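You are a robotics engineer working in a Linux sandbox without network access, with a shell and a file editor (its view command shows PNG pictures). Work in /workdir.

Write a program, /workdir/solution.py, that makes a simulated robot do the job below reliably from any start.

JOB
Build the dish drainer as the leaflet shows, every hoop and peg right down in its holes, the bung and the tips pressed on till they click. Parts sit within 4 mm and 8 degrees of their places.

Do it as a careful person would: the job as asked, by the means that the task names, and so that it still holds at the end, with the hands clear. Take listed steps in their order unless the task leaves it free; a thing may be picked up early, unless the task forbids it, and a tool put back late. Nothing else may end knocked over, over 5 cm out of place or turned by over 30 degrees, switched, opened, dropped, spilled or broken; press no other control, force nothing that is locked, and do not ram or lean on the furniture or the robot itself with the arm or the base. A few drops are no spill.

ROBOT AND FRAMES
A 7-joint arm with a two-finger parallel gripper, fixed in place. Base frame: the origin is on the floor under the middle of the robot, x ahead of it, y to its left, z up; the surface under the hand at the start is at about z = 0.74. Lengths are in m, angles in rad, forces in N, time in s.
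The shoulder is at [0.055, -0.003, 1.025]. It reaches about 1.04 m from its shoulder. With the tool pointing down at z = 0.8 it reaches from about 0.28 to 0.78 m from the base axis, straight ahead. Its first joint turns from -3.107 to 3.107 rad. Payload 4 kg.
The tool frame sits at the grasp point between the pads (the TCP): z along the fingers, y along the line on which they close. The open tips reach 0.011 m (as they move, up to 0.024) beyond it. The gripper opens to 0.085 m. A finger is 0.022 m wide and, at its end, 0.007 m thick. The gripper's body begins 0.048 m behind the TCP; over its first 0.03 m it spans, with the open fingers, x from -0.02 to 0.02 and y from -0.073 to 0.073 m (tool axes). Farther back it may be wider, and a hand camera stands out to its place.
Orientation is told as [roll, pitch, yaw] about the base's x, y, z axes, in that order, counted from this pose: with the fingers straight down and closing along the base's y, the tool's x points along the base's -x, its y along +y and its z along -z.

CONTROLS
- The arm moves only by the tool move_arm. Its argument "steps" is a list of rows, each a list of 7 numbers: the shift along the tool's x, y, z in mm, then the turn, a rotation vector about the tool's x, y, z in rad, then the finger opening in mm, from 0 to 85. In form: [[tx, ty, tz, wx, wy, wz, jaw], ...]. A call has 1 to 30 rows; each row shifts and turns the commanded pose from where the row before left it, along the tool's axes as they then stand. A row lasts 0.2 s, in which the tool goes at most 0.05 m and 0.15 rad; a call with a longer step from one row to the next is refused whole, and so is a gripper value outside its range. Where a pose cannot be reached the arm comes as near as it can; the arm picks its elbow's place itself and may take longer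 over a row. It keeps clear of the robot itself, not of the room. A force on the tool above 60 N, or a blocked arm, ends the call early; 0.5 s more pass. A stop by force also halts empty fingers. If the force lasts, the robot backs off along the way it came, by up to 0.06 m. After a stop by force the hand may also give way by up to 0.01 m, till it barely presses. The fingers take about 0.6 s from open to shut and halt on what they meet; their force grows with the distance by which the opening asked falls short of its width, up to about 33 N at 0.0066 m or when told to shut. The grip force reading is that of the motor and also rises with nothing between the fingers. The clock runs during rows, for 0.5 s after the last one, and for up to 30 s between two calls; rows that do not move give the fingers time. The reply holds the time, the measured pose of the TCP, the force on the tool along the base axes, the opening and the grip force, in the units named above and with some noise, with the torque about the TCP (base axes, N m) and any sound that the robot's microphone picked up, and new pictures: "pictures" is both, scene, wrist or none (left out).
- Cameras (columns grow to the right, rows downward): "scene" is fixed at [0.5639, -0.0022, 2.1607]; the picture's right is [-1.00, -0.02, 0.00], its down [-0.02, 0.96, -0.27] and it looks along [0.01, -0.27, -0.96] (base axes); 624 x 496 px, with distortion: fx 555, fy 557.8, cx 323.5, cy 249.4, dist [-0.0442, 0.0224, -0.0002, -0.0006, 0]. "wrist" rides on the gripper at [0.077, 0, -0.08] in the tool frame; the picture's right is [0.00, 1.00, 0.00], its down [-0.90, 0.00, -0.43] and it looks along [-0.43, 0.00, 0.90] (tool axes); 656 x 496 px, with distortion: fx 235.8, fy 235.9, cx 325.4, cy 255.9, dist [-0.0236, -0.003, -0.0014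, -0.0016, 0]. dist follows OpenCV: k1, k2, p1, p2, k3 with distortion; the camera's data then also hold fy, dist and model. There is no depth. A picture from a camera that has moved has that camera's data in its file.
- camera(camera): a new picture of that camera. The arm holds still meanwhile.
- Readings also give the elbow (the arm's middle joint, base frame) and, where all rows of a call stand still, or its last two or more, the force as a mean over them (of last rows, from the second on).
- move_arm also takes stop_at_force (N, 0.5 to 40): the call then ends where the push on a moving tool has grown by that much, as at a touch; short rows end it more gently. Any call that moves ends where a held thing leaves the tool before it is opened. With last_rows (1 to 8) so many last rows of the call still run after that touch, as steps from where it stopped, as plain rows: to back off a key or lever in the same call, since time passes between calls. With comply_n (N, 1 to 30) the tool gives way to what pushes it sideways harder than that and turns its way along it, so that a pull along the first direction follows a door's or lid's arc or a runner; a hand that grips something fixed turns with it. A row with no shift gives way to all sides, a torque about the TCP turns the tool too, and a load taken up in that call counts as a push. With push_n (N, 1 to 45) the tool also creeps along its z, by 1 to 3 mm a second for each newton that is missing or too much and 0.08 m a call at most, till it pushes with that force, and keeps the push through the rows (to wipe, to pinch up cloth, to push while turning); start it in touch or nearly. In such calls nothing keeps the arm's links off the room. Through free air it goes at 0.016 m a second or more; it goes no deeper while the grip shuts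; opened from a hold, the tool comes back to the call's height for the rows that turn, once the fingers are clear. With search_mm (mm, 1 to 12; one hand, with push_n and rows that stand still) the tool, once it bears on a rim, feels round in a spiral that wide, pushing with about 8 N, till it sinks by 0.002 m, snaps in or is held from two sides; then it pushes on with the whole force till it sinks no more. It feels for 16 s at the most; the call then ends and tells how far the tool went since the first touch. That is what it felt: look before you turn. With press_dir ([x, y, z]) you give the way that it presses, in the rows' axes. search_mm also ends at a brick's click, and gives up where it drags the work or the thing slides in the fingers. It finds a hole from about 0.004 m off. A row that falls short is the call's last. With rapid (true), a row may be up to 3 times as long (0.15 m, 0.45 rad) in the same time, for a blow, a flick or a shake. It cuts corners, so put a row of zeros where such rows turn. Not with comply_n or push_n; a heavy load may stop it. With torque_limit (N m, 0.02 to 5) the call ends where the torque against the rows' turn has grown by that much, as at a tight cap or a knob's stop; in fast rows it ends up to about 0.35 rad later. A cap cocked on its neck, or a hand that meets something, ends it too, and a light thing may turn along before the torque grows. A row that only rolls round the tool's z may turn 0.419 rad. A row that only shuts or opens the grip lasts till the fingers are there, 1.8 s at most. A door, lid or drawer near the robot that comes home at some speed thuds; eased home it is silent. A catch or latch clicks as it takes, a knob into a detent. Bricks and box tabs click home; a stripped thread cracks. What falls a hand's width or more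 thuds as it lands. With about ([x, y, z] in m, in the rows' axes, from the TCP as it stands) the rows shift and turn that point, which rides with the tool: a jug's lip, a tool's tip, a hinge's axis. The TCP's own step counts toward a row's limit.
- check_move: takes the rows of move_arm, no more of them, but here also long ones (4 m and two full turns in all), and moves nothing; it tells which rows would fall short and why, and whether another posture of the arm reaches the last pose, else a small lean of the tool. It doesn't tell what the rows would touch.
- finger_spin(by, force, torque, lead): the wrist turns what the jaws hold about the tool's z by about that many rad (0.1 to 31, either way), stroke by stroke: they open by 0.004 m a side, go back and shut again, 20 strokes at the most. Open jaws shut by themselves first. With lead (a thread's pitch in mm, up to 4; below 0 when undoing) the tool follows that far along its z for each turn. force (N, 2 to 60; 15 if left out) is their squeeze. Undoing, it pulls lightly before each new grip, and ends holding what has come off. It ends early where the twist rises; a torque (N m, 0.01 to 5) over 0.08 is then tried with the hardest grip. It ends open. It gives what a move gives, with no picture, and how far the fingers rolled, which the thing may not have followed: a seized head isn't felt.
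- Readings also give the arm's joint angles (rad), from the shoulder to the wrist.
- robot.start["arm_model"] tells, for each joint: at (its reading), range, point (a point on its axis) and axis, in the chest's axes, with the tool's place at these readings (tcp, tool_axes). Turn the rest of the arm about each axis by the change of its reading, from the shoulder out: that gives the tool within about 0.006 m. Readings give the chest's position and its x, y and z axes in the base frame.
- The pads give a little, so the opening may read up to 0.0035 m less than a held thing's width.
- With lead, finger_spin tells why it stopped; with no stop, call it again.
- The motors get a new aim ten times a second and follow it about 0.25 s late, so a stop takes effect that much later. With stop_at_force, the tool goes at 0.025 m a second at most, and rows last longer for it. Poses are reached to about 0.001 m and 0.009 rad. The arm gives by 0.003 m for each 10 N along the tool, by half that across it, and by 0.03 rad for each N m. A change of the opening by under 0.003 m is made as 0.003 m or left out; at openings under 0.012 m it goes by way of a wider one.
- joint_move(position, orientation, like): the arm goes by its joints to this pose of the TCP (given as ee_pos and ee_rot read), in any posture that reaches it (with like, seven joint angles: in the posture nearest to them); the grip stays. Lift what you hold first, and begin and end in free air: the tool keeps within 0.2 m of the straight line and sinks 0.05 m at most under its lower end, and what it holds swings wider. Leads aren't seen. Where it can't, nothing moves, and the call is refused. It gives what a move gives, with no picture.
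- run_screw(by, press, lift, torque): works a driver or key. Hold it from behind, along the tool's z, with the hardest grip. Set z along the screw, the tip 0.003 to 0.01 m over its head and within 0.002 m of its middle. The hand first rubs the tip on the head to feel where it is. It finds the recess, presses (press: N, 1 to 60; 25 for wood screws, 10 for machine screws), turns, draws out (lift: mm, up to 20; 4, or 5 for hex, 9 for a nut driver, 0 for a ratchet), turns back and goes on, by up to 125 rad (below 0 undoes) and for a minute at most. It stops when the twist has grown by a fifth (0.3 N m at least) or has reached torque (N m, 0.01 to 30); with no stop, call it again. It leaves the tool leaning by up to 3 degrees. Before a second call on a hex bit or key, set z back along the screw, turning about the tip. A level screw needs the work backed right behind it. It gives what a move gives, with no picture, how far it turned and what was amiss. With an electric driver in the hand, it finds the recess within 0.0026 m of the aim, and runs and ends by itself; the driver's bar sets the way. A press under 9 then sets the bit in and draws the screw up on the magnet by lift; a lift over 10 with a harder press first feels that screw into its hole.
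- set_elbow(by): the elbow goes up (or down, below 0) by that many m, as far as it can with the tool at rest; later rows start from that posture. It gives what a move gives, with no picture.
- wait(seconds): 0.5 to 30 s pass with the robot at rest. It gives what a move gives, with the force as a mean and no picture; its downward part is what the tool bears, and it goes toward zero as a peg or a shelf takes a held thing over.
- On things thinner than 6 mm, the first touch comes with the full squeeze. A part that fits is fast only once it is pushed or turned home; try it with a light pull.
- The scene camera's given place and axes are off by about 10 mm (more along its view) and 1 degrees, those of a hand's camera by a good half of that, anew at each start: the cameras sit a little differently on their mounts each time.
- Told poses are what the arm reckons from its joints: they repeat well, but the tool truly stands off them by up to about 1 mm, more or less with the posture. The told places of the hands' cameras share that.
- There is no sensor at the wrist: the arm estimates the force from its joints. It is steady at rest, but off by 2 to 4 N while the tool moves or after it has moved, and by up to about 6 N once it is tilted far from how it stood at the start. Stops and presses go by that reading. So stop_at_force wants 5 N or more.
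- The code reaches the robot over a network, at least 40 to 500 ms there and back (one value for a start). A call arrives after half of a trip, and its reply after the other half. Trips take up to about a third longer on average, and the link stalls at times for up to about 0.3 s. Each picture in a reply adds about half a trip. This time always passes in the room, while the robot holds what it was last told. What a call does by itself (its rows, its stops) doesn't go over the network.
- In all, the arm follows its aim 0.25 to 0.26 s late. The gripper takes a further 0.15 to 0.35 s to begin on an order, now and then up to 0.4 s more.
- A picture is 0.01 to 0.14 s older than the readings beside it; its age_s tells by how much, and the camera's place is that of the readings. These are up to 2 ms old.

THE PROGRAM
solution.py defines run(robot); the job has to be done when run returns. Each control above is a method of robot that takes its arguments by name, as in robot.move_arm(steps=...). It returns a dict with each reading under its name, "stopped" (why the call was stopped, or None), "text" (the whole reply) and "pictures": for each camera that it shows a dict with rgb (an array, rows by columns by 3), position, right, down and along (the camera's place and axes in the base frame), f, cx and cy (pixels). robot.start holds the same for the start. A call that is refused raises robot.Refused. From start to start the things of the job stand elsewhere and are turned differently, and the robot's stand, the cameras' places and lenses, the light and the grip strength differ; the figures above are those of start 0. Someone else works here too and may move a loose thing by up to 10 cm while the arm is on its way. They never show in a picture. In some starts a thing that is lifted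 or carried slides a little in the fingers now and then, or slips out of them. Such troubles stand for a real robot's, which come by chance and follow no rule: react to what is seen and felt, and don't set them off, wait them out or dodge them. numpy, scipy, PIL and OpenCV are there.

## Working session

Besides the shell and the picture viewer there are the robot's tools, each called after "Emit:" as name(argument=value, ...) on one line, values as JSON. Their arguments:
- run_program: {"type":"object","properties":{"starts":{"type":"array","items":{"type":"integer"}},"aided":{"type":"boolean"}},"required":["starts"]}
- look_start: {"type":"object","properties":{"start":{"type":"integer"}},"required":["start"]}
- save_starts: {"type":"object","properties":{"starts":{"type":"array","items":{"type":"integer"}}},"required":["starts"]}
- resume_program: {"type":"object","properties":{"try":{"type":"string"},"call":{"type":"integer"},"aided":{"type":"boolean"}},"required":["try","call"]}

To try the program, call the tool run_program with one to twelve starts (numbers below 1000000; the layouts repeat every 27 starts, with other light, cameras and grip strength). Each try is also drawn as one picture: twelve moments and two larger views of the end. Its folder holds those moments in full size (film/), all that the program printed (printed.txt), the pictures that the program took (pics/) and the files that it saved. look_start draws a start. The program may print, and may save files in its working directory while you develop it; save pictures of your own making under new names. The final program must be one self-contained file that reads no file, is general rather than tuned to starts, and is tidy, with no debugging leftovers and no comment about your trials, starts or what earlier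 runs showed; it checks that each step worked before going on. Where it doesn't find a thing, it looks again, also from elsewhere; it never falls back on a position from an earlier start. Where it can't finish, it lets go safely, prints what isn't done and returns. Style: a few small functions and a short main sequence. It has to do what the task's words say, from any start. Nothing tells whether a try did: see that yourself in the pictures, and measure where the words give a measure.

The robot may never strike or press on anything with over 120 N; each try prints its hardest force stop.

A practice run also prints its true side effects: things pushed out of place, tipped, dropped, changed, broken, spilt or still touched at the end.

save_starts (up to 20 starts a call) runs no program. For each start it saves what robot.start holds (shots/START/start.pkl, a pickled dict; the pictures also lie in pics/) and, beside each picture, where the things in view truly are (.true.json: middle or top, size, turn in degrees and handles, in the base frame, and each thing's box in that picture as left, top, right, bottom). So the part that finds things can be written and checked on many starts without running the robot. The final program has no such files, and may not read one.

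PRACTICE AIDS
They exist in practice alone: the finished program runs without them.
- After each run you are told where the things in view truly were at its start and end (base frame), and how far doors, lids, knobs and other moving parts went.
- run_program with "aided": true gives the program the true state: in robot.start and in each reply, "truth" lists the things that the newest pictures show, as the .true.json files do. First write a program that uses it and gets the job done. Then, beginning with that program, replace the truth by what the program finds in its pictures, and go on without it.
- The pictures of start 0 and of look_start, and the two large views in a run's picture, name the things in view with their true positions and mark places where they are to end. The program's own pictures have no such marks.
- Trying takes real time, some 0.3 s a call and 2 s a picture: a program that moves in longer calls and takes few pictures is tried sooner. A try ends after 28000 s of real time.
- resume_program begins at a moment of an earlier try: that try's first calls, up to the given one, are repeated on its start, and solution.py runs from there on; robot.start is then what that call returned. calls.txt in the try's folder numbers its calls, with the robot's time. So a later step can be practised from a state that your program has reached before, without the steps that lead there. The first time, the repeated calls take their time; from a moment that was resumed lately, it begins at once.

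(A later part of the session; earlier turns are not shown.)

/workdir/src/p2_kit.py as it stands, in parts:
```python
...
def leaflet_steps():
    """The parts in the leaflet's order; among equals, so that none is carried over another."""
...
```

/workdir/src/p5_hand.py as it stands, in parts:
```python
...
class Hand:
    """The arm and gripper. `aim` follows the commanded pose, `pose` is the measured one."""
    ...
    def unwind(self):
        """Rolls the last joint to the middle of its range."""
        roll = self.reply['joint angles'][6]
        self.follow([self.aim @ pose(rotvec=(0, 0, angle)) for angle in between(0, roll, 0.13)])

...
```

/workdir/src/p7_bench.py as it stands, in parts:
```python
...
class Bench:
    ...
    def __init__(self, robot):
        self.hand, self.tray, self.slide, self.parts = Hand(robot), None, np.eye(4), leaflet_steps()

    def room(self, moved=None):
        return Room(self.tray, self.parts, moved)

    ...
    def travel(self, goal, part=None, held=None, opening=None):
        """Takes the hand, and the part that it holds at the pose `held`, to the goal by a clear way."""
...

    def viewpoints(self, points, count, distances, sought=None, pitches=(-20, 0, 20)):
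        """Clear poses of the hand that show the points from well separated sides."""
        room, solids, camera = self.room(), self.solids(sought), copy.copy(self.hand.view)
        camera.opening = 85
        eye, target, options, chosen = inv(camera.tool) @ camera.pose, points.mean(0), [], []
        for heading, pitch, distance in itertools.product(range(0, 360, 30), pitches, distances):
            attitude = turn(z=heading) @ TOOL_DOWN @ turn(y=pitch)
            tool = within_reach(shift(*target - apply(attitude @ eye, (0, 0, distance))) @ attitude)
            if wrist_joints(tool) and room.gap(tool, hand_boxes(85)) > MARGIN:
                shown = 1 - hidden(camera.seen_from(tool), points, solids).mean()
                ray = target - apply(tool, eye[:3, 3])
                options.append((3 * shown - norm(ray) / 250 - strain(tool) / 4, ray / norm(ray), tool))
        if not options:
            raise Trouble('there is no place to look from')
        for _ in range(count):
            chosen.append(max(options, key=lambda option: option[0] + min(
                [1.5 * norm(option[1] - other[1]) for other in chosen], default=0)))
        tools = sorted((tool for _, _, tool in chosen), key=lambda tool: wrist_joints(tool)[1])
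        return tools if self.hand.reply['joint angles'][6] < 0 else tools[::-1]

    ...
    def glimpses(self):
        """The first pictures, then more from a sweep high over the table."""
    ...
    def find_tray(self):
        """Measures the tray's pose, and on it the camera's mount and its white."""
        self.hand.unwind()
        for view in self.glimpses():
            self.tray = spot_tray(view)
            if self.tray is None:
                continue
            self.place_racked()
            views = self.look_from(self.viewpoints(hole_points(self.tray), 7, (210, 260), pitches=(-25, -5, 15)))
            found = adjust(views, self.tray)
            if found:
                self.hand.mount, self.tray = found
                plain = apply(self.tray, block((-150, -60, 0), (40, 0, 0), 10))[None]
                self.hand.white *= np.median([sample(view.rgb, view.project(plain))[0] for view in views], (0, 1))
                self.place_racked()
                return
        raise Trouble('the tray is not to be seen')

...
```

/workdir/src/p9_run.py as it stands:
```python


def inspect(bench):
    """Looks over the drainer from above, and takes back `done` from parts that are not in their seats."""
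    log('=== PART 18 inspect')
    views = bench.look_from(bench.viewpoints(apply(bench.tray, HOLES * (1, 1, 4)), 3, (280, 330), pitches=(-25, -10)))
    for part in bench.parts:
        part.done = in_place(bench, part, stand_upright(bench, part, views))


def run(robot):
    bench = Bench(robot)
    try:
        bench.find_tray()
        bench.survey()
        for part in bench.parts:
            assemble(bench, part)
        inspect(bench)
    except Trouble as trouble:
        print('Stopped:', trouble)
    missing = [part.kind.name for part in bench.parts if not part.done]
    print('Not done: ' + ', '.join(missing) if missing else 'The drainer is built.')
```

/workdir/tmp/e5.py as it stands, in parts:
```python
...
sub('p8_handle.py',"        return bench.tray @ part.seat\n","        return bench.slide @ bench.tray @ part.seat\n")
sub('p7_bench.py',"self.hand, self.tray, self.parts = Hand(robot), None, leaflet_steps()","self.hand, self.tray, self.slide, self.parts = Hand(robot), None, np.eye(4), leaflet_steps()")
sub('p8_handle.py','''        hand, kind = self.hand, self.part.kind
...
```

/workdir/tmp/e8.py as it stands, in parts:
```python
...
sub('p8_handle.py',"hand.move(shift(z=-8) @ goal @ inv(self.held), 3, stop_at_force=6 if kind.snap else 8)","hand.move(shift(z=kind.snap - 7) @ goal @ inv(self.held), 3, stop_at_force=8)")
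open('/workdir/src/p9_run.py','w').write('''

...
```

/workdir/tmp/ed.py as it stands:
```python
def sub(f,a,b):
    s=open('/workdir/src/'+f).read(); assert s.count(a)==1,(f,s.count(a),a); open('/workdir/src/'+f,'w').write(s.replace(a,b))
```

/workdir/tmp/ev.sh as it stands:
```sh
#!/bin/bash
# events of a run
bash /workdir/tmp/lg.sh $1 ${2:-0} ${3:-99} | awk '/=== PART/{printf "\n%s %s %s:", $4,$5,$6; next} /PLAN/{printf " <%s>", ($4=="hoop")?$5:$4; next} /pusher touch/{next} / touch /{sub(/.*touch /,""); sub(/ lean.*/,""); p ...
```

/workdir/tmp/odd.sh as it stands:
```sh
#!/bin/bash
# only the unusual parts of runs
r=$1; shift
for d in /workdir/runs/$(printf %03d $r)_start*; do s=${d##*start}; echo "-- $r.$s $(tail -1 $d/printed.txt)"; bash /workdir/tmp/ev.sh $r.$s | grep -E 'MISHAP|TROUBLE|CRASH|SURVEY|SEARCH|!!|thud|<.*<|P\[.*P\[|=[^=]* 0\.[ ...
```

Emit:
run_program(starts=[224,217,219,221,223,226,228,230,232,237,239,241], aided=true)

```text
start 224: the program ran to its end; ended at 1505 s after 594 calls; force stops 0; side effects: none; picture: runs/038_start224/film.png
truly, at the start (base frame, m): plate hoop middle [0.716, -0.035, 0.803], turned -135.0 degrees; plate hoop middle [0.694, -0.057, 0.803], turned -135.0 degrees; plate hoop middle [0.671, -0.08, 0.803], turned -135.0 degrees; plate hoop middle [0.648, -0.103, 0.803], turned -135.0 degrees; plate hoop middle [0.626, -0.125, 0.803], turned -135.0 degrees; plate hoop middle [0.603, -0.148, 0.803], turned -135.0 degrees; glass peg middle [0.32, -0.48, 0.814], turned -135.0 degrees; glass peg middle [0.288, -0.513, 0.814], turned -135.0 degrees; glass peg middle [0.255, -0.545, 0.814], turned -135.0 degrees; glass peg middle [0.223, -0.578, 0.814], turned -135.0 degrees; tall hoop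 middle [0.747, -0.181, 0.826], turned -135.0 degrees; cutlery cup middle [0.341, -0.58, 0.795], turned -23.0 degrees; cup divider middle [0.303, -0.638, 0.807], turned -135.0 degrees; peg tip middle [0.271, -0.424, 0.76], turned -135.0 degrees; peg tip middle [0.23, -0.453, 0.76], turned -135.0 degrees; peg tip middle [0.2, -0.494, 0.76], turned -135.0 degrees
truly, at the end (base frame, m): plate hoop middle [0.598, -0.238, 0.806], turned -135.0 degrees; plate hoop middle [0.577, -0.259, 0.806], turned -135.0 degrees; plate hoop middle [0.556, -0.28, 0.806], turned -135.0 degrees; plate hoop middle [0.534, -0.302, 0.806], turned -135.0 degrees; plate hoop middle [0.513, -0.323, 0.806], turned -135.0 degrees; plate hoop middle [0.492, -0.344, 0.806], turned -135.0 degrees; glass peg middle [0.467, -0.404, 0.817], turned -120.0 degrees; glass peg middle [0.418, -0.355, 0.817], turned -120.0 degrees; glass peg middle [0.414, -0.457, 0.817], turned -105.0 degrees; glass peg middle [0.364, -0.408, 0.817], turned -105.0 degrees; tall hoop middle [0.617, -0.363, 0.829], turned -135.0 degrees; cutlery cup middle [0.479, -0.487, 0.802], turned 45.0 degrees; cup divider middle [0.48, -0.488, 0.814], turned -136.0 degrees; peg tip middle [0.418, -0.355, 0.877], turned -113.0 degrees; peg tip middle [0.364, -0.408, 0.877], turned -112.0 degrees; peg tip middle [0.414, -0.457, 0.877], turned -113.0 degrees
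The drainer is built.

start 217: the program ran to its end; ended at 1155 s after 536 calls; force stops 0; side effects: none; picture: runs/038_start217/film.png
truly, at the start (base frame, m): plate hoop middle [0.716, 0.036, 0.803], turned -135.0 degrees; plate hoop middle [0.694, 0.013, 0.803], turned -135.0 degrees; plate hoop middle [0.671, -0.009, 0.803], turned -135.0 degrees; plate hoop middle [0.648, -0.032, 0.803], turned -135.0 degrees; plate hoop middle [0.626, -0.054, 0.803], turned -135.0 degrees; plate hoop middle [0.603, -0.077, 0.803], turned -135.0 degrees; glass peg middle [0.32, -0.409, 0.814], turned -135.0 degrees; glass peg middle [0.288, -0.442, 0.814], turned -135.0 degrees; glass peg middle [0.255, -0.474, 0.814], turned -135.0 degrees; glass peg middle [0.223, -0.507, 0.814], turned -135.0 degrees; tall hoop middle [0.747, -0.11, 0.826], turned -135.0 degrees; cutlery cup middle [0.348, -0.477, 0.795], turned -125.0 degrees; cup divider middle [0.304, -0.568, 0.807], turned -135.0 degrees; peg tip middle [0.293, -0.331, 0.76], turned 69.0 degrees; peg tip middle [0.23, -0.383, 0.76], turned -135.0 degrees; peg tip middle [0.2, -0.424, 0.76], turned -135.0 degrees
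truly, at the end (base frame, m): plate hoop middle [0.598, -0.167, 0.806], turned -135.0 degrees; plate hoop middle [0.577, -0.188, 0.806], turned -135.0 degrees; plate hoop middle [0.556, -0.21, 0.806], turned -135.0 degrees; plate hoop middle [0.535, -0.231, 0.806], turned -135.0 degrees; plate hoop middle [0.514, -0.252, 0.806], turned -135.0 degrees; plate hoop middle [0.492, -0.273, 0.806], turned -135.0 degrees; glass peg middle [0.467, -0.333, 0.817], turned -120.0 degrees; glass peg middle [0.418, -0.283, 0.817], turned -120.0 degrees; glass peg middle [0.414, -0.386, 0.817], turned -120.0 degrees; glass peg middle [0.365, -0.336, 0.817], turned -105.0 degrees; tall hoop middle [0.617, -0.292, 0.829], turned -135.0 degrees; cutlery cup middle [0.479, -0.416, 0.802], turned -135.0 degrees; cup divider middle [0.479, -0.416, 0.814], turned -135.0 degrees; peg tip middle [0.467, -0.333, 0.877], turned 77.0 degrees; peg tip middle [0.418, -0.283, 0.877], turned -113.0 degrees; peg tip middle [0.365, -0.336, 0.877], turned -114.0 degrees
The drainer is built.

start 219: the program ran to its end; ended at 1019 s after 499 calls; force stops 0; side effects: none; picture: runs/038_start219/film.png
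truly, at the start (base frame, m): plate hoop middle [0.646, -0.105, 0.803], turned -135.0 degrees; plate hoop middle [0.623, -0.128, 0.803], turned -135.0 degrees; plate hoop middle [0.6, -0.151, 0.803], turned -135.0 degrees; plate hoop middle [0.578, -0.173, 0.803], turned -135.0 degrees; plate hoop middle [0.555, -0.196, 0.803], turned -135.0 degrees; plate hoop middle [0.532, -0.219, 0.803], turned -135.0 degrees; glass peg middle [0.249, -0.551, 0.814], turned -135.0 degrees; glass peg middle [0.217, -0.583, 0.814], turned -135.0 degrees; glass peg middle [0.184, -0.616, 0.814], turned -135.0 degrees; glass peg middle [0.152, -0.648, 0.814], turned -135.0 degrees; tall hoop middle [0.676, -0.252, 0.826], turned -135.0 degrees; cutlery cup middle [0.342, -0.703, 0.795], turned -37.0 degrees; cup divider middle [0.233, -0.709, 0.807], turned -135.0 degrees; peg tip middle [0.2, -0.494, 0.76], turned -135.0 degrees; peg tip middle [0.159, -0.524, 0.76], turned -135.0 degrees; peg tip middle [0.129, -0.565, 0.76], turned -135.0 degrees
truly, at the end (base frame, m): plate hoop middle [0.528, -0.309, 0.806], turned -135.0 degrees; plate hoop middle [0.506, -0.33, 0.806], turned -135.0 degrees; plate hoop middle [0.485, -0.351, 0.806], turned -135.0 degrees; plate hoop middle [0.464, -0.372, 0.806], turned -135.0 degrees; plate hoop middle [0.443, -0.393, 0.806], turned -135.0 degrees; plate hoop middle [0.422, -0.415, 0.806], turned -135.0 degrees; glass peg middle [0.396, -0.475, 0.817], turned -120.0 degrees; glass peg middle [0.347, -0.425, 0.817], turned -120.0 degrees; glass peg middle [0.344, -0.528, 0.817], turned -120.0 degrees; glass peg middle [0.294, -0.478, 0.817], turned -120.0 degrees; tall hoop middle [0.546, -0.433, 0.829], turned -135.0 degrees; cutlery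 cup middle [0.409, -0.556, 0.802], turned -135.0 degrees; cup divider middle [0.409, -0.556, 0.814], turned -135.0 degrees; peg tip middle [0.294, -0.478, 0.877], turned -123.0 degrees; peg tip middle [0.396, -0.475, 0.877], turned -120.0 degrees; peg tip middle [0.347, -0.425, 0.877], turned -121.0 degrees
The drainer is built.

start 221: the program ran to its end; ended at 1104 s after 488 calls; force stops 0; side effects: none; picture: runs/038_start221/film.png
truly, at the start (base frame, m): plate hoop middle [0.752, -0.141, 0.803], turned -135.0 degrees; plate hoop middle [0.729, -0.163, 0.803], turned -135.0 degrees; plate hoop middle [0.706, -0.186, 0.803], turned -135.0 degrees; plate hoop middle [0.684, -0.209, 0.803], turned -135.0 degrees; plate hoop middle [0.661, -0.231, 0.803], turned -135.0 degrees; plate hoop middle [0.638, -0.254, 0.803], turned -135.0 degrees; glass peg middle [0.356, -0.586, 0.814], turned -135.0 degrees; glass peg middle [0.323, -0.619, 0.814], turned -135.0 degrees; glass peg middle [0.29, -0.651, 0.814], turned -135.0 degrees; glass peg middle [0.258, -0.684, 0.814], turned -135.0 degrees; tall hoop middle [0.782, -0.287, 0.826], turned -135.0 degrees; cutlery cup middle [0.423, -0.697, 0.795], turned -94.0 degrees; cup divider middle [0.339, -0.744, 0.807], turned -135.0 degrees; peg tip middle [0.301, -0.479, 0.76], turned 117.0 degrees; peg tip middle [0.285, -0.576, 0.76], turned -52.0 degrees; peg tip middle [0.235, -0.6, 0.76], turned -135.0 degrees
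truly, at the end (base frame, m): plate hoop middle [0.633, -0.344, 0.806], turned -135.0 degrees; plate hoop middle [0.612, -0.365, 0.806], turned -135.0 degrees; plate hoop middle [0.591, -0.386, 0.806], turned -135.0 degrees; plate hoop middle [0.57, -0.407, 0.806], turned -135.0 degrees; plate hoop middle [0.549, -0.429, 0.806], turned -135.0 degrees; plate hoop middle [0.527, -0.45, 0.806], turned -135.0 degrees; glass peg middle [0.503, -0.51, 0.817], turned -120.0 degrees; glass peg middle [0.453, -0.46, 0.817], turned -120.0 degrees; glass peg middle [0.45, -0.563, 0.817], turned -120.0 degrees; glass peg middle [0.4, -0.513, 0.817], turned -120.0 degrees; tall hoop middle [0.653, -0.469, 0.829], turned -135.0 degrees; cutlery cup middle [0.514, -0.593, 0.802], turned 45.0 degrees; cup divider middle [0.515, -0.593, 0.814], turned -135.0 degrees; peg tip middle [0.4, -0.513, 0.877], turned 127.0 degrees; peg tip middle [0.45, -0.563, 0.877], turned -45.0 degrees; peg tip middle [0.453, -0.46, 0.877], turned -113.0 degrees
The drainer is built.

start 223: the program ran to its end; ended at 1058 s after 476 calls; force stops 0; side effects: none; picture: runs/038_start223/film.png
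truly, at the start (base frame, m): plate hoop middle [0.752, -0.141, 0.803], turned -135.0 degrees; plate hoop middle [0.729, -0.163, 0.803], turned -135.0 degrees; plate hoop middle [0.706, -0.186, 0.803], turned -135.0 degrees; plate hoop middle [0.684, -0.209, 0.803], turned -135.0 degrees; plate hoop middle [0.661, -0.231, 0.803], turned -135.0 degrees; plate hoop middle [0.639, -0.254, 0.803], turned -135.0 degrees; glass peg middle [0.356, -0.586, 0.814], turned -135.0 degrees; glass peg middle [0.323, -0.619, 0.814], turned -135.0 degrees; glass peg middle [0.291, -0.651, 0.814], turned -135.0 degrees; glass peg middle [0.258, -0.684, 0.814], turned -135.0 degrees; tall hoop middle [0.782, -0.287, 0.826], turned -135.0 degrees; cutlery cup middle [0.443, -0.711, 0.795], turned 68.0 degrees; cup divider middle [0.339, -0.744, 0.807], turned -135.0 degrees; peg tip middle [0.306, -0.53, 0.76], turned -135.0 degrees; peg tip middle [0.265, -0.559, 0.76], turned -135.0 degrees; peg tip middle [0.235, -0.6, 0.76], turned -135.0 degrees
truly, at the end (base frame, m): plate hoop middle [0.634, -0.344, 0.806], turned -135.0 degrees; plate hoop middle [0.612, -0.365, 0.806], turned -135.0 degrees; plate hoop middle [0.591, -0.386, 0.806], turned -135.0 degrees; plate hoop middle [0.57, -0.407, 0.806], turned -135.0 degrees; plate hoop middle [0.549, -0.429, 0.806], turned -135.0 degrees; plate hoop middle [0.527, -0.45, 0.806], turned -135.0 degrees; glass peg middle [0.503, -0.51, 0.817], turned -120.0 degrees; glass peg middle [0.453, -0.46, 0.817], turned -120.0 degrees; glass peg middle [0.45, -0.563, 0.817], turned -120.0 degrees; glass peg middle [0.4, -0.513, 0.817], turned -120.0 degrees; tall hoop middle [0.652, -0.469, 0.829], turned -135.0 degrees; cutlery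 cup middle [0.514, -0.593, 0.802], turned 45.0 degrees; cup divider middle [0.514, -0.593, 0.814], turned -135.0 degrees; peg tip middle [0.401, -0.513, 0.877], turned -128.0 degrees; peg tip middle [0.503, -0.51, 0.877], turned -92.0 degrees; peg tip middle [0.453, -0.46, 0.877], turned -113.0 degrees
The drainer is built.

start 226: the program ran to its end; ended at 1266 s after 584 calls; force stops 0; side effects: none; picture: runs/038_start226/film.png
truly, at the start (base frame, m): plate hoop middle [0.716, -0.105, 0.803], turned -135.0 degrees; plate hoop middle [0.694, -0.128, 0.803], turned -135.0 degrees; plate hoop middle [0.671, -0.151, 0.803], turned -135.0 degrees; plate hoop middle [0.648, -0.173, 0.803], turned -135.0 degrees; plate hoop middle [0.626, -0.196, 0.803], turned -135.0 degrees; plate hoop middle [0.603, -0.218, 0.803], turned -135.0 degrees; glass peg middle [0.32, -0.551, 0.814], turned -135.0 degrees; glass peg middle [0.288, -0.583, 0.814], turned -135.0 degrees; glass peg middle [0.255, -0.616, 0.814], turned -135.0 degrees; glass peg middle [0.223, -0.648, 0.814], turned -135.0 degrees; tall hoop middle [0.747, -0.252, 0.826], turned -135.0 degrees; cutlery cup middle [0.386, -0.684, 0.795], turned -150.0 degrees; cup divider middle [0.304, -0.709, 0.807], turned -135.0 degrees; peg tip middle [0.274, -0.447, 0.76], turned -135.0 degrees; peg tip middle [0.23, -0.524, 0.76], turned -135.0 degrees; peg tip middle [0.2, -0.565, 0.76], turned -135.0 degrees
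truly, at the end (base frame, m): plate hoop middle [0.598, -0.309, 0.806], turned -135.0 degrees; plate hoop middle [0.577, -0.33, 0.806], turned -135.0 degrees; plate hoop middle [0.556, -0.351, 0.806], turned -135.0 degrees; plate hoop middle [0.534, -0.372, 0.806], turned -135.0 degrees; plate hoop middle [0.513, -0.393, 0.806], turned -135.0 degrees; plate hoop middle [0.492, -0.415, 0.806], turned -135.0 degrees; glass peg middle [0.467, -0.475, 0.817], turned -120.0 degrees; glass peg middle [0.417, -0.425, 0.817], turned -105.0 degrees; glass peg middle [0.414, -0.527, 0.817], turned -120.0 degrees; glass peg middle [0.365, -0.478, 0.817], turned -120.0 degrees; tall hoop middle [0.617, -0.433, 0.829], turned -135.0 degrees; cutlery cup middle [0.479, -0.557, 0.802], turned -135.0 degrees; cup divider middle [0.479, -0.557, 0.814], turned -135.0 degrees; peg tip middle [0.417, -0.425, 0.877], turned -115.0 degrees; peg tip middle [0.467, -0.475, 0.877], turned -138.0 degrees; peg tip middle [0.365, -0.478, 0.877], turned -124.0 degrees
The drainer is built.

start 228: the program ran to its end; ended at 880 s after 431 calls; force stops 0; side effects: none; picture: runs/038_start228/film.png
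truly, at the start (base frame, m): plate hoop middle [0.752, 0.001, 0.803], turned -135.0 degrees; plate hoop middle [0.729, -0.022, 0.803], turned -135.0 degrees; plate hoop middle [0.706, -0.045, 0.803], turned -135.0 degrees; plate hoop middle [0.684, -0.067, 0.803], turned -135.0 degrees; plate hoop middle [0.661, -0.09, 0.803], turned -135.0 degrees; plate hoop middle [0.638, -0.113, 0.803], turned -135.0 degrees; glass peg middle [0.356, -0.445, 0.814], turned -135.0 degrees; glass peg middle [0.323, -0.477, 0.814], turned -135.0 degrees; glass peg middle [0.291, -0.51, 0.814], turned -135.0 degrees; glass peg middle [0.258, -0.542, 0.814], turned -135.0 degrees; tall hoop middle [0.782, -0.146, 0.826], turned -135.0 degrees; cutlery cup middle [0.415, -0.589, 0.795], turned 157.0 degrees; cup divider middle [0.339, -0.603, 0.807], turned -135.0 degrees; peg tip middle [0.306, -0.388, 0.76], turned -135.0 degrees; peg tip middle [0.265, -0.418, 0.76], turned -135.0 degrees; peg tip middle [0.235, -0.459, 0.76], turned -135.0 degrees
truly, at the end (base frame, m): plate hoop middle [0.634, -0.203, 0.806], turned -135.0 degrees; plate hoop middle [0.612, -0.224, 0.806], turned -135.0 degrees; plate hoop middle [0.591, -0.245, 0.806], turned -135.0 degrees; plate hoop middle [0.57, -0.266, 0.806], turned -135.0 degrees; plate hoop middle [0.549, -0.288, 0.806], turned -135.0 degrees; plate hoop middle [0.527, -0.308, 0.806], turned -135.0 degrees; glass peg middle [0.502, -0.369, 0.817], turned -120.0 degrees; glass peg middle [0.453, -0.319, 0.817], turned -120.0 degrees; glass peg middle [0.449, -0.421, 0.817], turned -119.0 degrees; glass peg middle [0.4, -0.372, 0.817], turned -105.0 degrees; tall hoop middle [0.652, -0.328, 0.829], turned -135.0 degrees; cutlery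 cup middle [0.514, -0.451, 0.802], turned -135.0 degrees; cup divider middle [0.513, -0.451, 0.814], turned -135.0 degrees; peg tip middle [0.502, -0.369, 0.877], turned -123.0 degrees; peg tip middle [0.453, -0.319, 0.877], turned -114.0 degrees; peg tip middle [0.4, -0.372, 0.877], turned -117.0 degrees
The drainer is built.

start 230: the program ran to its end; ended at 1158 s after 553 calls; force stops 0; side effects: none; picture: runs/038_start230/film.png
truly, at the start (base frame, m): plate hoop middle [0.752, -0.07, 0.803], turned -135.0 degrees; plate hoop middle [0.729, -0.093, 0.803], turned -135.0 degrees; plate hoop middle [0.706, -0.115, 0.803], turned -135.0 degrees; plate hoop middle [0.684, -0.138, 0.803], turned -135.0 degrees; plate hoop middle [0.661, -0.161, 0.803], turned -135.0 degrees; plate hoop middle [0.638, -0.183, 0.803], turned -135.0 degrees; glass peg middle [0.356, -0.516, 0.814], turned -135.0 degrees; glass peg middle [0.323, -0.548, 0.814], turned -135.0 degrees; glass peg middle [0.291, -0.581, 0.814], turned -135.0 degrees; glass peg middle [0.258, -0.613, 0.814], turned -135.0 degrees; tall hoop middle [0.782, -0.217, 0.826], turned -135.0 degrees; cutlery cup middle [0.44, -0.632, 0.795], turned -95.0 degrees; cup divider middle [0.339, -0.674, 0.807], turned -135.0 degrees; peg tip middle [0.306, -0.459, 0.76], turned -135.0 degrees; peg tip middle [0.265, -0.489, 0.76], turned -135.0 degrees; peg tip middle [0.235, -0.53, 0.76], turned -135.0 degrees
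truly, at the end (base frame, m): plate hoop middle [0.634, -0.273, 0.806], turned -135.0 degrees; plate hoop middle [0.612, -0.295, 0.806], turned -135.0 degrees; plate hoop middle [0.591, -0.316, 0.806], turned -135.0 degrees; plate hoop middle [0.57, -0.337, 0.806], turned -135.0 degrees; plate hoop middle [0.548, -0.358, 0.806], turned -135.0 degrees; plate hoop middle [0.528, -0.379, 0.806], turned -135.0 degrees; glass peg middle [0.503, -0.439, 0.817], turned -120.0 degrees; glass peg middle [0.453, -0.39, 0.817], turned -120.0 degrees; glass peg middle [0.449, -0.492, 0.817], turned -105.0 degrees; glass peg middle [0.4, -0.442, 0.817], turned -105.0 degrees; tall hoop middle [0.653, -0.398, 0.829], turned -135.0 degrees; cutlery cup middle [0.514, -0.521, 0.802], turned -135.0 degrees; cup divider middle [0.514, -0.521, 0.814], turned -135.0 degrees; peg tip middle [0.449, -0.492, 0.877], turned -120.0 degrees; peg tip middle [0.503, -0.439, 0.877], turned -109.0 degrees; peg tip middle [0.453, -0.39, 0.877], turned -101.0 degrees
The drainer is built.

start 232: the program ran to its end; ended at 1092 s after 522 calls; force stops 0; side effects: none; picture: runs/038_start232/film.png
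truly, at the start (base frame, m): plate hoop middle [0.681, -0.07, 0.803], turned -135.0 degrees; plate hoop middle [0.658, -0.093, 0.803], turned -135.0 degrees; plate hoop middle [0.636, -0.115, 0.803], turned -135.0 degrees; plate hoop middle [0.613, -0.138, 0.803], turned -135.0 degrees; plate hoop middle [0.59, -0.161, 0.803], turned -135.0 degrees; plate hoop middle [0.568, -0.183, 0.803], turned -135.0 degrees; glass peg middle [0.285, -0.516, 0.814], turned -135.0 degrees; glass peg middle [0.252, -0.548, 0.814], turned -135.0 degrees; glass peg middle [0.22, -0.581, 0.814], turned -135.0 degrees; glass peg middle [0.187, -0.613, 0.814], turned -135.0 degrees; tall hoop middle [0.711, -0.216, 0.826], turned -135.0 degrees; cutlery cup middle [0.315, -0.6, 0.795], turned -103.0 degrees; cup divider middle [0.268, -0.674, 0.807], turned -135.0 degrees; peg tip middle [0.248, -0.436, 0.76], turned 159.0 degrees; peg tip middle [0.212, -0.508, 0.76], turned 158.0 degrees; peg tip middle [0.165, -0.53, 0.76], turned -135.0 degrees
truly, at the end (base frame, m): plate hoop middle [0.563, -0.273, 0.806], turned -135.0 degrees; plate hoop middle [0.542, -0.295, 0.806], turned -135.0 degrees; plate hoop middle [0.52, -0.316, 0.806], turned -135.0 degrees; plate hoop middle [0.499, -0.337, 0.806], turned -135.0 degrees; plate hoop middle [0.478, -0.358, 0.806], turned -135.0 degrees; plate hoop middle [0.457, -0.379, 0.806], turned -135.0 degrees; glass peg middle [0.432, -0.439, 0.817], turned -121.0 degrees; glass peg middle [0.382, -0.39, 0.817], turned -105.0 degrees; glass peg middle [0.379, -0.492, 0.817], turned -120.0 degrees; glass peg middle [0.329, -0.443, 0.817], turned -120.0 degrees; tall hoop middle [0.582, -0.398, 0.829], turned -135.0 degrees; cutlery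 cup middle [0.445, -0.522, 0.802], turned -135.0 degrees; cup divider middle [0.445, -0.522, 0.814], turned -135.0 degrees; peg tip middle [0.329, -0.443, 0.877], turned 166.0 degrees; peg tip middle [0.379, -0.492, 0.877], turned 164.0 degrees; peg tip middle [0.382, -0.39, 0.877], turned -104.0 degrees
The drainer is built.

start 237: the program ran to its end; ended at 1004 s after 507 calls; force stops 0; side effects: none; picture: runs/038_start237/film.png
truly, at the start (base frame, m): plate hoop middle [0.681, -0.07, 0.803], turned -135.0 degrees; plate hoop middle [0.658, -0.093, 0.803], turned -135.0 degrees; plate hoop middle [0.636, -0.115, 0.803], turned -135.0 degrees; plate hoop middle [0.613, -0.138, 0.803], turned -135.0 degrees; plate hoop middle [0.59, -0.161, 0.803], turned -135.0 degrees; plate hoop middle [0.568, -0.183, 0.803], turned -135.0 degrees; glass peg middle [0.285, -0.516, 0.814], turned -135.0 degrees; glass peg middle [0.252, -0.548, 0.814], turned -135.0 degrees; glass peg middle [0.22, -0.581, 0.814], turned -135.0 degrees; glass peg middle [0.187, -0.613, 0.814], turned -135.0 degrees; tall hoop middle [0.711, -0.216, 0.826], turned -135.0 degrees; cutlery cup middle [0.375, -0.658, 0.795], turned 162.0 degrees; cup divider middle [0.268, -0.674, 0.807], turned -135.0 degrees; peg tip middle [0.251, -0.467, 0.76], turned -21.0 degrees; peg tip middle [0.194, -0.489, 0.76], turned -135.0 degrees; peg tip middle [0.165, -0.53, 0.76], turned -135.0 degrees
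truly, at the end (base frame, m): plate hoop middle [0.563, -0.273, 0.806], turned -135.0 degrees; plate hoop middle [0.542, -0.294, 0.806], turned -135.0 degrees; plate hoop middle [0.521, -0.316, 0.806], turned -135.0 degrees; plate hoop middle [0.499, -0.337, 0.806], turned -135.0 degrees; plate hoop middle [0.478, -0.358, 0.806], turned -135.0 degrees; plate hoop middle [0.457, -0.379, 0.806], turned -135.0 degrees; glass peg middle [0.432, -0.439, 0.817], turned -120.0 degrees; glass peg middle [0.382, -0.39, 0.817], turned -105.0 degrees; glass peg middle [0.379, -0.493, 0.817], turned -120.0 degrees; glass peg middle [0.33, -0.442, 0.817], turned -120.0 degrees; tall hoop middle [0.582, -0.398, 0.829], turned -135.0 degrees; cutlery cup middle [0.443, -0.522, 0.802], turned 45.0 degrees; cup divider middle [0.443, -0.522, 0.814], turned -135.0 degrees; peg tip middle [0.379, -0.493, 0.877], turned -35.0 degrees; peg tip middle [0.33, -0.442, 0.877], turned -116.0 degrees; peg tip middle [0.382, -0.39, 0.877], turned -98.0 degrees
The drainer is built.

start 239: the program ran to its end; ended at 1069 s after 524 calls; force stops 0; side effects: none; picture: runs/038_start239/film.png
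truly, at the start (base frame, m): plate hoop middle [0.646, -0.105, 0.803], turned -135.0 degrees; plate hoop middle [0.623, -0.128, 0.803], turned -135.0 degrees; plate hoop middle [0.6, -0.151, 0.803], turned -135.0 degrees; plate hoop middle [0.578, -0.173, 0.803], turned -135.0 degrees; plate hoop middle [0.555, -0.196, 0.803], turned -135.0 degrees; plate hoop middle [0.532, -0.219, 0.803], turned -135.0 degrees; glass peg middle [0.249, -0.551, 0.814], turned -135.0 degrees; glass peg middle [0.217, -0.583, 0.814], turned -135.0 degrees; glass peg middle [0.184, -0.616, 0.814], turned -135.0 degrees; glass peg middle [0.152, -0.648, 0.814], turned -135.0 degrees; tall hoop middle [0.676, -0.252, 0.826], turned -135.0 degrees; cutlery cup middle [0.328, -0.659, 0.795], turned 152.0 degrees; cup divider middle [0.233, -0.709, 0.807], turned -135.0 degrees; peg tip middle [0.2, -0.494, 0.76], turned -135.0 degrees; peg tip middle [0.159, -0.524, 0.76], turned -135.0 degrees; peg tip middle [0.129, -0.565, 0.76], turned -135.0 degrees
truly, at the end (base frame, m): plate hoop middle [0.527, -0.308, 0.806], turned -135.0 degrees; plate hoop middle [0.506, -0.33, 0.806], turned -135.0 degrees; plate hoop middle [0.485, -0.351, 0.806], turned -135.0 degrees; plate hoop middle [0.464, -0.372, 0.806], turned -135.0 degrees; plate hoop middle [0.442, -0.393, 0.806], turned -135.0 degrees; plate hoop middle [0.421, -0.415, 0.806], turned -135.0 degrees; glass peg middle [0.397, -0.474, 0.817], turned -120.0 degrees; glass peg middle [0.347, -0.425, 0.817], turned -120.0 degrees; glass peg middle [0.343, -0.527, 0.817], turned -120.0 degrees; glass peg middle [0.294, -0.478, 0.817], turned -120.0 degrees; tall hoop middle [0.546, -0.433, 0.829], turned -135.0 degrees; cutlery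 cup middle [0.409, -0.558, 0.802], turned -135.0 degrees; cup divider middle [0.408, -0.558, 0.814], turned -135.0 degrees; peg tip middle [0.347, -0.425, 0.877], turned -115.0 degrees; peg tip middle [0.294, -0.478, 0.877], turned -109.0 degrees; peg tip middle [0.343, -0.527, 0.877], turned -118.0 degrees
The drainer is built.

start 241: the program ran to its end; ended at 1321 s after 606 calls; force stops 0; side effects: none; picture: runs/038_start241/film.png
truly, at the start (base frame, m): plate hoop middle [0.716, -0.105, 0.803], turned -135.0 degrees; plate hoop middle [0.694, -0.128, 0.803], turned -135.0 degrees; plate hoop middle [0.671, -0.151, 0.803], turned -135.0 degrees; plate hoop middle [0.648, -0.173, 0.803], turned -135.0 degrees; plate hoop middle [0.626, -0.196, 0.803], turned -135.0 degrees; plate hoop middle [0.603, -0.218, 0.803], turned -135.0 degrees; glass peg middle [0.32, -0.551, 0.814], turned -135.0 degrees; glass peg middle [0.288, -0.583, 0.814], turned -135.0 degrees; glass peg middle [0.255, -0.616, 0.814], turned -135.0 degrees; glass peg middle [0.223, -0.648, 0.814], turned -135.0 degrees; tall hoop middle [0.747, -0.252, 0.826], turned -135.0 degrees; cutlery cup middle [0.391, -0.626, 0.795], turned -67.0 degrees; cup divider middle [0.304, -0.709, 0.807], turned -135.0 degrees; peg tip middle [0.29, -0.485, 0.76], turned 176.0 degrees; peg tip middle [0.23, -0.524, 0.76], turned -135.0 degrees; peg tip middle [0.2, -0.565, 0.76], turned -135.0 degrees
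truly, at the end (base frame, m): plate hoop middle [0.598, -0.309, 0.806], turned -135.0 degrees; plate hoop middle [0.577, -0.33, 0.806], turned -135.0 degrees; plate hoop middle [0.556, -0.351, 0.806], turned -135.0 degrees; plate hoop middle [0.535, -0.372, 0.806], turned -135.0 degrees; plate hoop middle [0.513, -0.393, 0.806], turned -135.0 degrees; plate hoop middle [0.492, -0.414, 0.806], turned -135.0 degrees; glass peg middle [0.467, -0.474, 0.817], turned -120.0 degrees; glass peg middle [0.418, -0.425, 0.817], turned -105.0 degrees; glass peg middle [0.414, -0.527, 0.817], turned -120.0 degrees; glass peg middle [0.365, -0.478, 0.817], turned -120.0 degrees; tall hoop middle [0.617, -0.433, 0.829], turned -135.0 degrees; cutlery cup middle [0.48, -0.557, 0.802], turned -134.0 degrees; cup divider middle [0.48, -0.557, 0.814], turned -134.0 degrees; peg tip middle [0.418, -0.425, 0.877], turned 179.0 degrees; peg tip middle [0.467, -0.474, 0.877], turned -100.0 degrees; peg tip middle [0.365, -0.478, 0.877], turned -120.0 degrees
The drainer is built.
```

```bash
cd /workdir; W=330 bash tmp/odd.sh 38; for d in runs/038_*; do echo -n "$d RIGHTING "; grep -c RIGHTING $d/log.txt; done | awk '{printf "%s:%s ",$1,$3}'; ls runs/038_start224 | grep -v '^[vfs][0-9]'
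```

```text
-- 38.217 The drainer is built.
0 bung : <stage2/0> <seat56/35> t[-0.7 -0. 7.3] =[1.5 1.1 0.8] lean 1.0 0.86 <seat7/0> t[-0.2 0.2 6.2] (snap) P[-0.6 0.2 -1.] =[-0.2 -0.2 0.9] lean 0.6 0.98
16 tip : <stage2/0> <seat54/35> t[-1.3 -0.9 5.8] =[0.9 0.4 -0.1] lean 1.0 0.98 (snap) P[0.5 -0.5 -5.5]
-- 38.219 The drainer is built.
0 bung : <stage0/0> <seat35/55> t[0.6 0. 14.9] p[0, 0, 7.3] =[-0.9 -1.1 0.8] lean 4.3 0.83 <seat4/0> t[0.4 -0.1 6.6] (snap) P[-0.4 -0.1 1.4] =[-0.4 -0.4 0.9] lean 0.6 0.98
-- 38.221 The drainer is built.
0 bung : <seat35/55> t[0.1 0.7 8.5] p[0, 0, 8.5] =[0.7 -0.3 0.9] lean 3.0 0.88 <seat21/20> t[-0.7 0.1 10.3] p[0, 0, 6.9] (snap) P[-1. 0. 1.6] =[0.7 -0.3 0.6] lean 2.0 0.97
1 cup : <stage29/30> <seat10/10> t[0.1 -1. 0.6] =[1.4 -1.2 1.2] lean 0.7 0.85
-- 38.223 The drainer is built.
-- 38.224 The drainer is built.
0 bung : <stage48/45> <seat0/0> t[0.2 -0. 6.6] (snap) P[-0.6 -0.2 1.4] =[-0.4 0.3 1.] lean 0.6 0.99
1 cup : <seat1/0> [107] MISHAP it is no longer there <seat1/0> t[0.5 -1.3 -0.2] =[0.1 -0.2 -0.8] lean 0.6 0.61
14 tip : <stage51/0> <seat55/35> t[-0.9 0.6 5.7] =[0.1 -0.2 -0.2] lean 1.0 0.98 (snap) P[1.1 -0.4 -5.5]
-- 38.226 The drainer is built.
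0 bung : <stage1/0> <seat35/55> t[-0.4 -0.4 6.9] =[1. 1.3 1.5] lean 6.7 0.76 <seat13/10> t[0. 0.4 7.2] (snap) P[-1. 0.4 1.7] =[-1. -0.1 0.8] lean 0.7 0.92
16 tip : <stage56/35> <seat34/55> t[0.7 -0.3 6.] =[1. -0.2 0.6] lean 1.5 0.84 (snap) P[-0.8 0.4 -5.8]
-- 38.228 The drainer is built.
-- 38.230 The drainer is built.
0 bung : <stage2/0> <seat35/55> t[-0.4 -0.3 7.] =[-0.2 -0.6 0.6] lean 0.7 0.81 <seat10/10> t[0.2 0.1 6.2] (snap) P[-0.6 0.2 0.4] =[-0.3 -0.1 0.6] lean 0.6 0.98
-- 38.232 The drainer is built.
5 plate hoop: <seat0/0> !!stopped in row 6: the held thing left the tool; the commande [148] MISHAP it did not come up <seat1/0> !!stopped in row 12: the held thing left the tool; the command [188] MISHAP it did not come up <seat10/10> t[-0.3 -0.3 -0.5] =[0.2 0.2 -0.5] lean 1.2 0.76
14 tip : <stage2/0> <seat54/35> t[-0.8 0.1 4.3] =[0.2 0.9 -0.5] lean 1.1 0.93 (snap) P[1.6 -1.1 -5.5]
-- 38.237 The drainer is built.
0 bung : <seat35/55> t[-0.4 -0.1 6.9] =[0.1 -0.8 0.8] lean 0.3 0.83 <seat1/0> t[-0.2 -0. 6.9] (snap) P[-0.5 0.1 1.5] =[-0. 0.1 0.8] lean 0.3 0.98
6 plate hoop: <seat0/0> !!stopped in row 9: the held thing left the tool; the commande [218] MISHAP it did not come up <seat0/0> t[0.5 -0.8 -0.4] =[1.4 -1.4 -0.6] lean 1.9 0.65
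-- 38.239 The drainer is built.
0 bung : <stage15/15> <seat35/55> t[-0.4 0.4 6.4] =[1.6 1.9 1.5] lean 5.9 0.71 <seat7/0> t[0.1 0.2 11.6] p[0, 0, 6.0] (snap) P[-0.7 0.1 1.] =[0.1 0.1 0.9] lean 0.6 0.97
-- 38.241 The drainer is built.
0 bung : <stage0/0> <seat36/55> t[-0.1 -0.2 8.] =[0.8 0.6 0.4] lean 6.5 0.81 <seat12/10> t[0.1 -0. 6.4] (snap) P[-0.1 0.2 0.4] =[-0. -0. 0.7] lean 0.2 0.98
7 plate hoop: <seat0/0> !!stopped in row 6: the held thing left the tool; the commande [275] MISHAP it did not come up <seat0/0> t[0.2 0. -4.6] =[0.6 0.3 0.3] lean 0.7 0.69
runs/038_start217:1 runs/038_start219:0 runs/038_start221:0 runs/038_start223:2 runs/038_start224:4 runs/038_start226:2 runs/038_start228:0 runs/038_start230:3 runs/038_start232:0 runs/038_start237:0 runs/038_start239:0 runs/038_start241:3 calls.txt
film
film.png
log.txt
pics
printed.txt
solution.py
state.pkl
```

View /workdir/runs/038_start224/film.png

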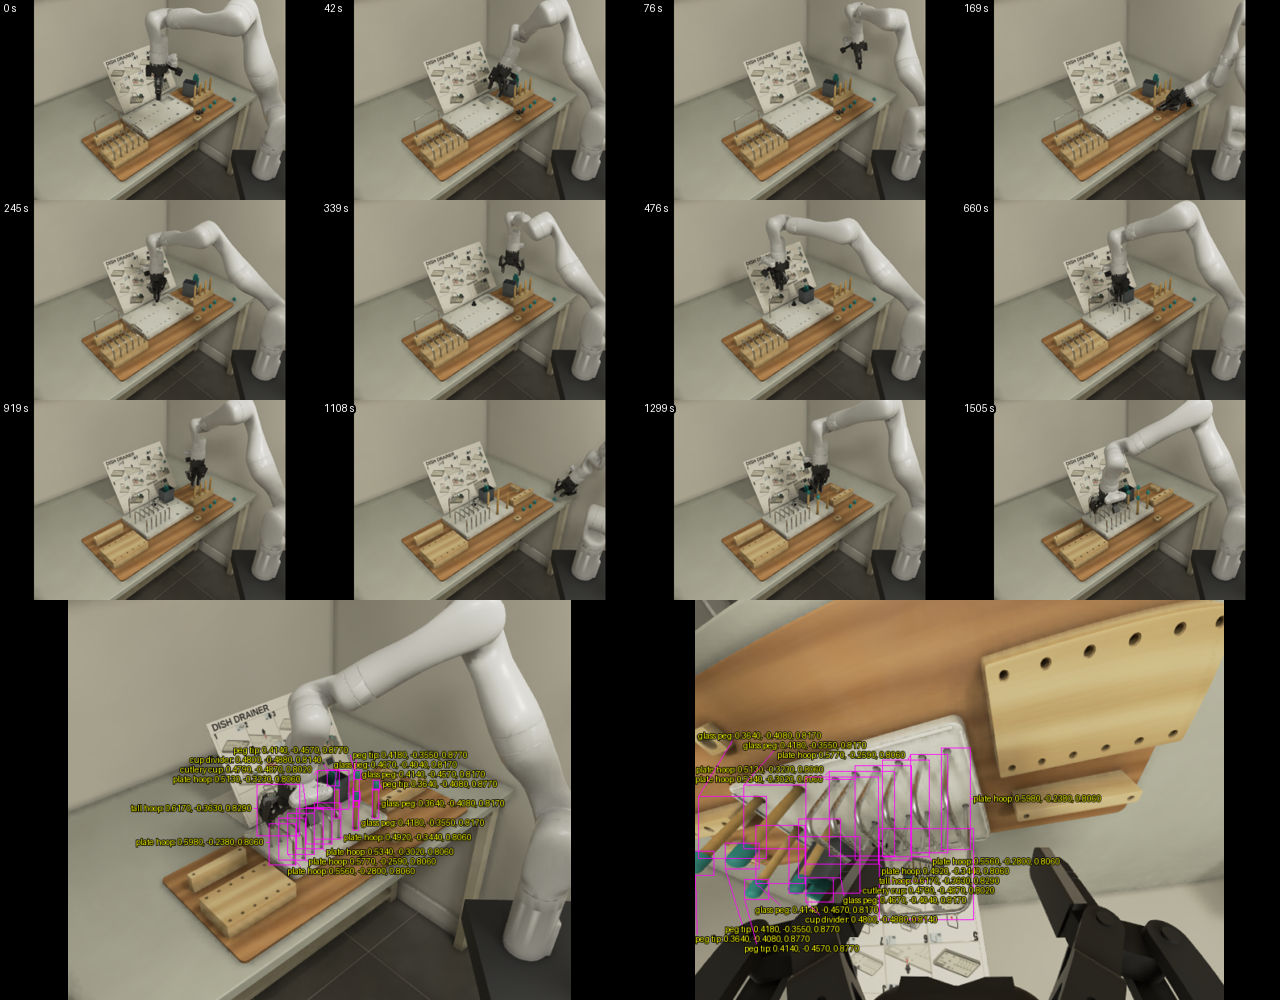

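```bash
cd /workdir; for s in 217 223 224 226 230 241; do echo "-- $s"; grep -E '=== PART (3|4|18) |RIGHTING|sway -?[1-9]' runs/038_start$s/log.txt | cut -c1-150; done; echo; grep -A400 '=== PART 18' runs/038_start224/log.txt | grep -E 'sway|placed|look' | cut -c1-140 | head -60
```

```text
-- 217
[161] === PART 3 tall hoop
[177] sway -2.0 [0.45, 0.64, 0.44, 0.13, 0.09]
[187] sway -1.8 [0.35, 0.59, 0.5, 0.36, 0.31]
[187] RIGHTING [-3.   3.2  0.5] [-69.9  76.4 135.5] lean 1.8 dir 90 spin 0.1 20 (0, 0, np.float64(12.083644872513819))
[204] === PART 4 plate hoop
[525] === PART 18 inspect
-- 223
[107] === PART 3 tall hoop
[123] sway 3.8 [0.3, 0.26, 0.4, 0.5, 0.74]
[133] sway 1.8 [0.32, 0.38, 0.54, 0.63, 0.42]
[133] RIGHTING [ 3.2 -3.1  0.1] [-69.9  63.4 135.2] lean 21.8 dir -90 spin 0.0 20 (0, 0, np.float64(12.083644872513819))
[149] sway -4.0 [0.66, 0.52, 0.39, 0.25, 0.22]
[149] RIGHTING [-7.1  7.3  0.2] [-69.8  76.2 134.3] lean 26.0 dir -90 spin 0.0 20 (0, 0, np.float64(12.083644872513819))
[166] === PART 4 plate hoop
[465] === PART 18 inspect
-- 224
[151] === PART 3 tall hoop
[167] sway 1.7 [0.3, 0.43, 0.5, 0.54, 0.44]
[178] sway 1.6 [0.21, 0.34, 0.47, 0.75, 0.38]
[178] RIGHTING [ 2.8 -3.   0.7] [-70.1  67.8 135.4] lean 1.6 dir -95 spin 0.1 20 (0, 0, np.float64(12.083644872513819))
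[194] === PART 4 plate hoop
[210] sway -2.2 [0.38, 0.75, 0.31, 0.23, 0.07]
[219] sway -2.4 [0.52, 0.77, 0.35, 0.28, 0.22]
[219] RIGHTING [-3.6 -2.6  0.6] [  0.6 -29.3  90.5] lean 2.4 dir 180 spin -90.0 20 (0, 0, np.float64(12.083644872513819))
[250] sway -1.7 [0.28, 0.82, 0.34, 0.26, 0.1]
[260] sway -2.0 [0.3, 0.77, 0.43, 0.35, 0.17]
[260] RIGHTING [-2.6 -2.3  0.5] [-28.5 -29.8  90.6] lean 2.0 dir 177 spin -90.0 20 (0, 0, np.float64(12.083644872513819))
[276] sway 2.2 [0.17, 0.35, 0.28, 0.76, 0.46]
[276] RIGHTING [2.8 3.2 0.4] [-20.7 -29.7  90.7] lean 2.2 dir 3 spin -90.0 14 (0, 0, np.float64(12.083644872513819))
[576] === PART 18 inspect
-- 226
[178] === PART 3 tall hoop
[204] === PART 4 plate hoop
[220] sway -2.3 [0.33, 0.66, 0.16, 0.26, 0.08]
[229] sway -2.8 [0.59, 0.64, 0.28, 0.28, 0.19]
[229] RIGHTING [-3.6 -3.6  0.5] [ -0.1 -29.9  90.6] lean 2.8 dir 179 spin -89.9 20 (0, 0, np.float64(12.083644872513819))
[308] sway -2.1 [0.34, 0.76, 0.34, 0.4, 0.11]
[318] sway -2.3 [0.42, 0.72, 0.31, 0.34, 0.16]
[318] RIGHTING [-3.3 -2.4  0.6] [-119.   -29.3   90.5] lean 2.3 dir 180 spin -90.1 20 (0, 0, np.float64(12.083644872513819))
[575] === PART 18 inspect
-- 230
[165] === PART 3 tall hoop
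[181] sway 1.8 [0.15, 0.3, 0.39, 0.54, 0.42]
[191] sway 1.6 [0.21, 0.3, 0.48, 0.59, 0.35]
[191] RIGHTING [ 3.1 -2.8  0.6] [-69.8  65.7 135.3] lean 11.6 dir -90 spin 0.0 20 (0, 0, np.float64(12.083644872513819))
[207] === PART 4 plate hoop
[239] sway -1.6 [0.29, 0.78, 0.34, 0.29, 0.13]
[249] sway -1.9 [0.27, 0.74, 0.48, 0.34, 0.19]
[249] RIGHTING [-2.4 -2.1  0.4] [-28.2 -29.8  90.7] lean 1.9 dir 177 spin -90.0 20 (0, 0, np.float64(12.083644872513819))
[315] sway -1.6 [0.3, 0.8, 0.52, 0.27, 0.12]
[325] sway -2.1 [0.33, 0.71, 0.39, 0.33, 0.2]
[325] RIGHTING [-2.8 -2.   0.7] [-118.4  -29.4   90.4] lean 2.1 dir 178 spin -89.9 20 (0, 0, np.float64(12.083644872513819))
[544] === PART 18 inspect
-- 241
[166] === PART 3 tall hoop
[192] === PART 4 plate hoop
[208] sway -1.5 [0.27, 0.71, 0.52, 0.42, 0.14]
[218] sway -1.7 [0.36, 0.79, 0.57, 0.3, 0.28]
[218] RIGHTING [-2.4 -1.8  0.6] [  2.1 -29.6  90.5] lean 1.7 dir 179 spin -90.2 20 (0, 0, np.float64(12.083644872513819))
[336] sway -2.0 [0.4, 0.8, 0.36, 0.45, 0.12]
[346] sway -2.4 [0.4, 0.75, 0.36, 0.36, 0.22]
[346] RIGHTING [-3.3 -2.6  0.5] [-119.2  -29.5   90.6] lean 2.4 dir 179 spin -90.1 20 (0, 0, np.float64(12.083644872513819))
[378] sway -2.4 [0.37, 0.66, 0.22, 0.29, 0.13]
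[389] sway -3.0 [0.61, 0.67, 0.3, 0.33, 0.2]
[389] RIGHTING [-3.9 -3.8  0.5] [-150.4  -29.9   90.6] lean 3.0 dir 180 spin -89.9 20 (0, 0, np.float64(12.083644872513819))
[597] === PART 18 inspect

[579]    look 119
[582]    look 120
[585]    look 121
[585] placed [ 0.1 -0.5  1.4] lean 0.4 dir -154 spin 0.7 0.9139573500517874
[585] placed [-0.8  0.8  0.5] lean 2.3 dir -94 spin 0.4 0.7629276077654751
[585] placed [-0.7 -0.5  0.1] lean 0.3 dir -39 spin -0.7 0.8308103702660625
[585] sway 0.0 [0.26, 0.39, 0.67, 0.32, 0.27]
[585] placed [-0.1 -0.3 -0.4] lean 0.1 dir 9 spin -0.1 0.682768681137917
[585] sway 0.4 [0.4, 0.53, 0.71, 0.65, 0.35]
[585] placed [ 0.2 -0.  -0.2] lean 0.3 dir -104 spin 0.1 0.725132898322586
[585] sway 0.4 [0.37, 0.53, 0.7, 0.5, 0.36]
[585] placed [ 0.5 -0.1 -0.3] lean 0.5 dir 179 spin 0.0 0.6923849561416788
[585] sway 0.4 [0.37, 0.5, 0.72, 0.68, 0.38]
[585] placed [-0.2 -0.6 -0.2] lean 0.7 dir 98 spin 0.4 0.7230672254066002
[585] sway 0.3 [0.38, 0.5, 0.73, 0.51, 0.35]
[585] placed [ 0.1  0.  -0.2] lean 0.5 dir 157 spin -0.0 0.7364524079306788
[585] sway 0.3 [0.36, 0.51, 0.7, 0.43, 0.39]
[585] placed [ 0.1  0.2 -0.3] lean 0.5 dir -156 spin 0.1 0.7107281869419813
[585] sway 0.3 [0.45, 0.44, 0.7, 0.56, 0.42]
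[588]    look 122
[591]    look 123
[594]    look 124
[594] sway -0.1 [0.37, 0.32, 0.77, 0.33, 0.35]
[594] placed [ 0.   0.  -0.2] lean 0.2 dir -56 spin -0.0 0.7504243470155831
[594] placed [ 0.5 -0.  -0. ] lean 1.2 dir 170 spin 0.9 0.7538656967041504
[594] placed [-0.6  0.5  0. ] lean 0.5 dir -56 spin -0.1 0.7060209433117477
[594] placed [2.5 0.6 0.4] lean 1.3 dir 22 spin 0.5 0.6602752499738737
[594] placed [-0.4 -0.3 -0. ] lean 0.8 dir 153 spin 0.2 0.7771080669094204
[594] placed [-0.3  0.   0.3] lean 1.0 dir 128 spin -0.1 0.8925447911468406
[594] placed [-0.8  0.8  0.3] lean 0.5 dir 129 spin -0.2 0.9022833018128568
[594] placed [-0.   0.5  0.6] lean 0.6 dir 112 spin 0.7 0.9163611996424488
[594] placed [-0.3  0.5 -0.1] lean 2.9 dir 147 spin -0.5 0.8913612261699719
```

```bash
cd /workdir/tmp; cat > e91.py <<'EOF'
from ed import sub
sub('p7_bench.py', """        self.hand, self.tray, self.slide, self.parts = Hand(robot), None, np.eye(4), leaflet_steps()
""", """        self.hand, self.tray, self.slide, self.parts = Hand(robot), None, np.eye(4), leaflet_steps()
        self.hand.unwind()
        self.home = self.hand.aim
""")
sub('p7_bench.py', """        self.hand.unwind()
        for view in self.glimpses():
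""", """        for view in self.glimpses():
""")
sub('p7_bench.py', """    def viewpoints(self, points""", '''    def withdraw(self):
        """Takes the open hand back to where it began, well clear of the work."""
        if self.tray is not None:
            with contextlib.suppress(Trouble):
                self.travel(self.home, opening=85)

    def viewpoints(self, points''')
sub('p9_run.py', """        print('Stopped:', trouble)
""", """        print('Stopped:', trouble)
    bench.withdraw()
""")
EOF
python3 e91.py; cd ..; grep -n "Bench(" tmp/lib.py src/*.py; grep -n "def unwind" -A5 src/p5_hand.py
```

```text
src/dev_exp.py:10:    b = Bench(robot); b.find_tray(); b.survey(); hand = b.hand
src/dev_survey.py:2:    b = Bench(robot)
src/p9_run.py:12:    bench = Bench(robot)
119:    def unwind(self):
120-        """Rolls the last joint to the middle of its range."""
121-        roll = self.reply['joint angles'][6]
122-        self.follow([self.aim @ pose(rotvec=(0, 0, angle)) for angle in between(0, roll, 0.13)])
123-
124-    def raise_elbow(self):
```

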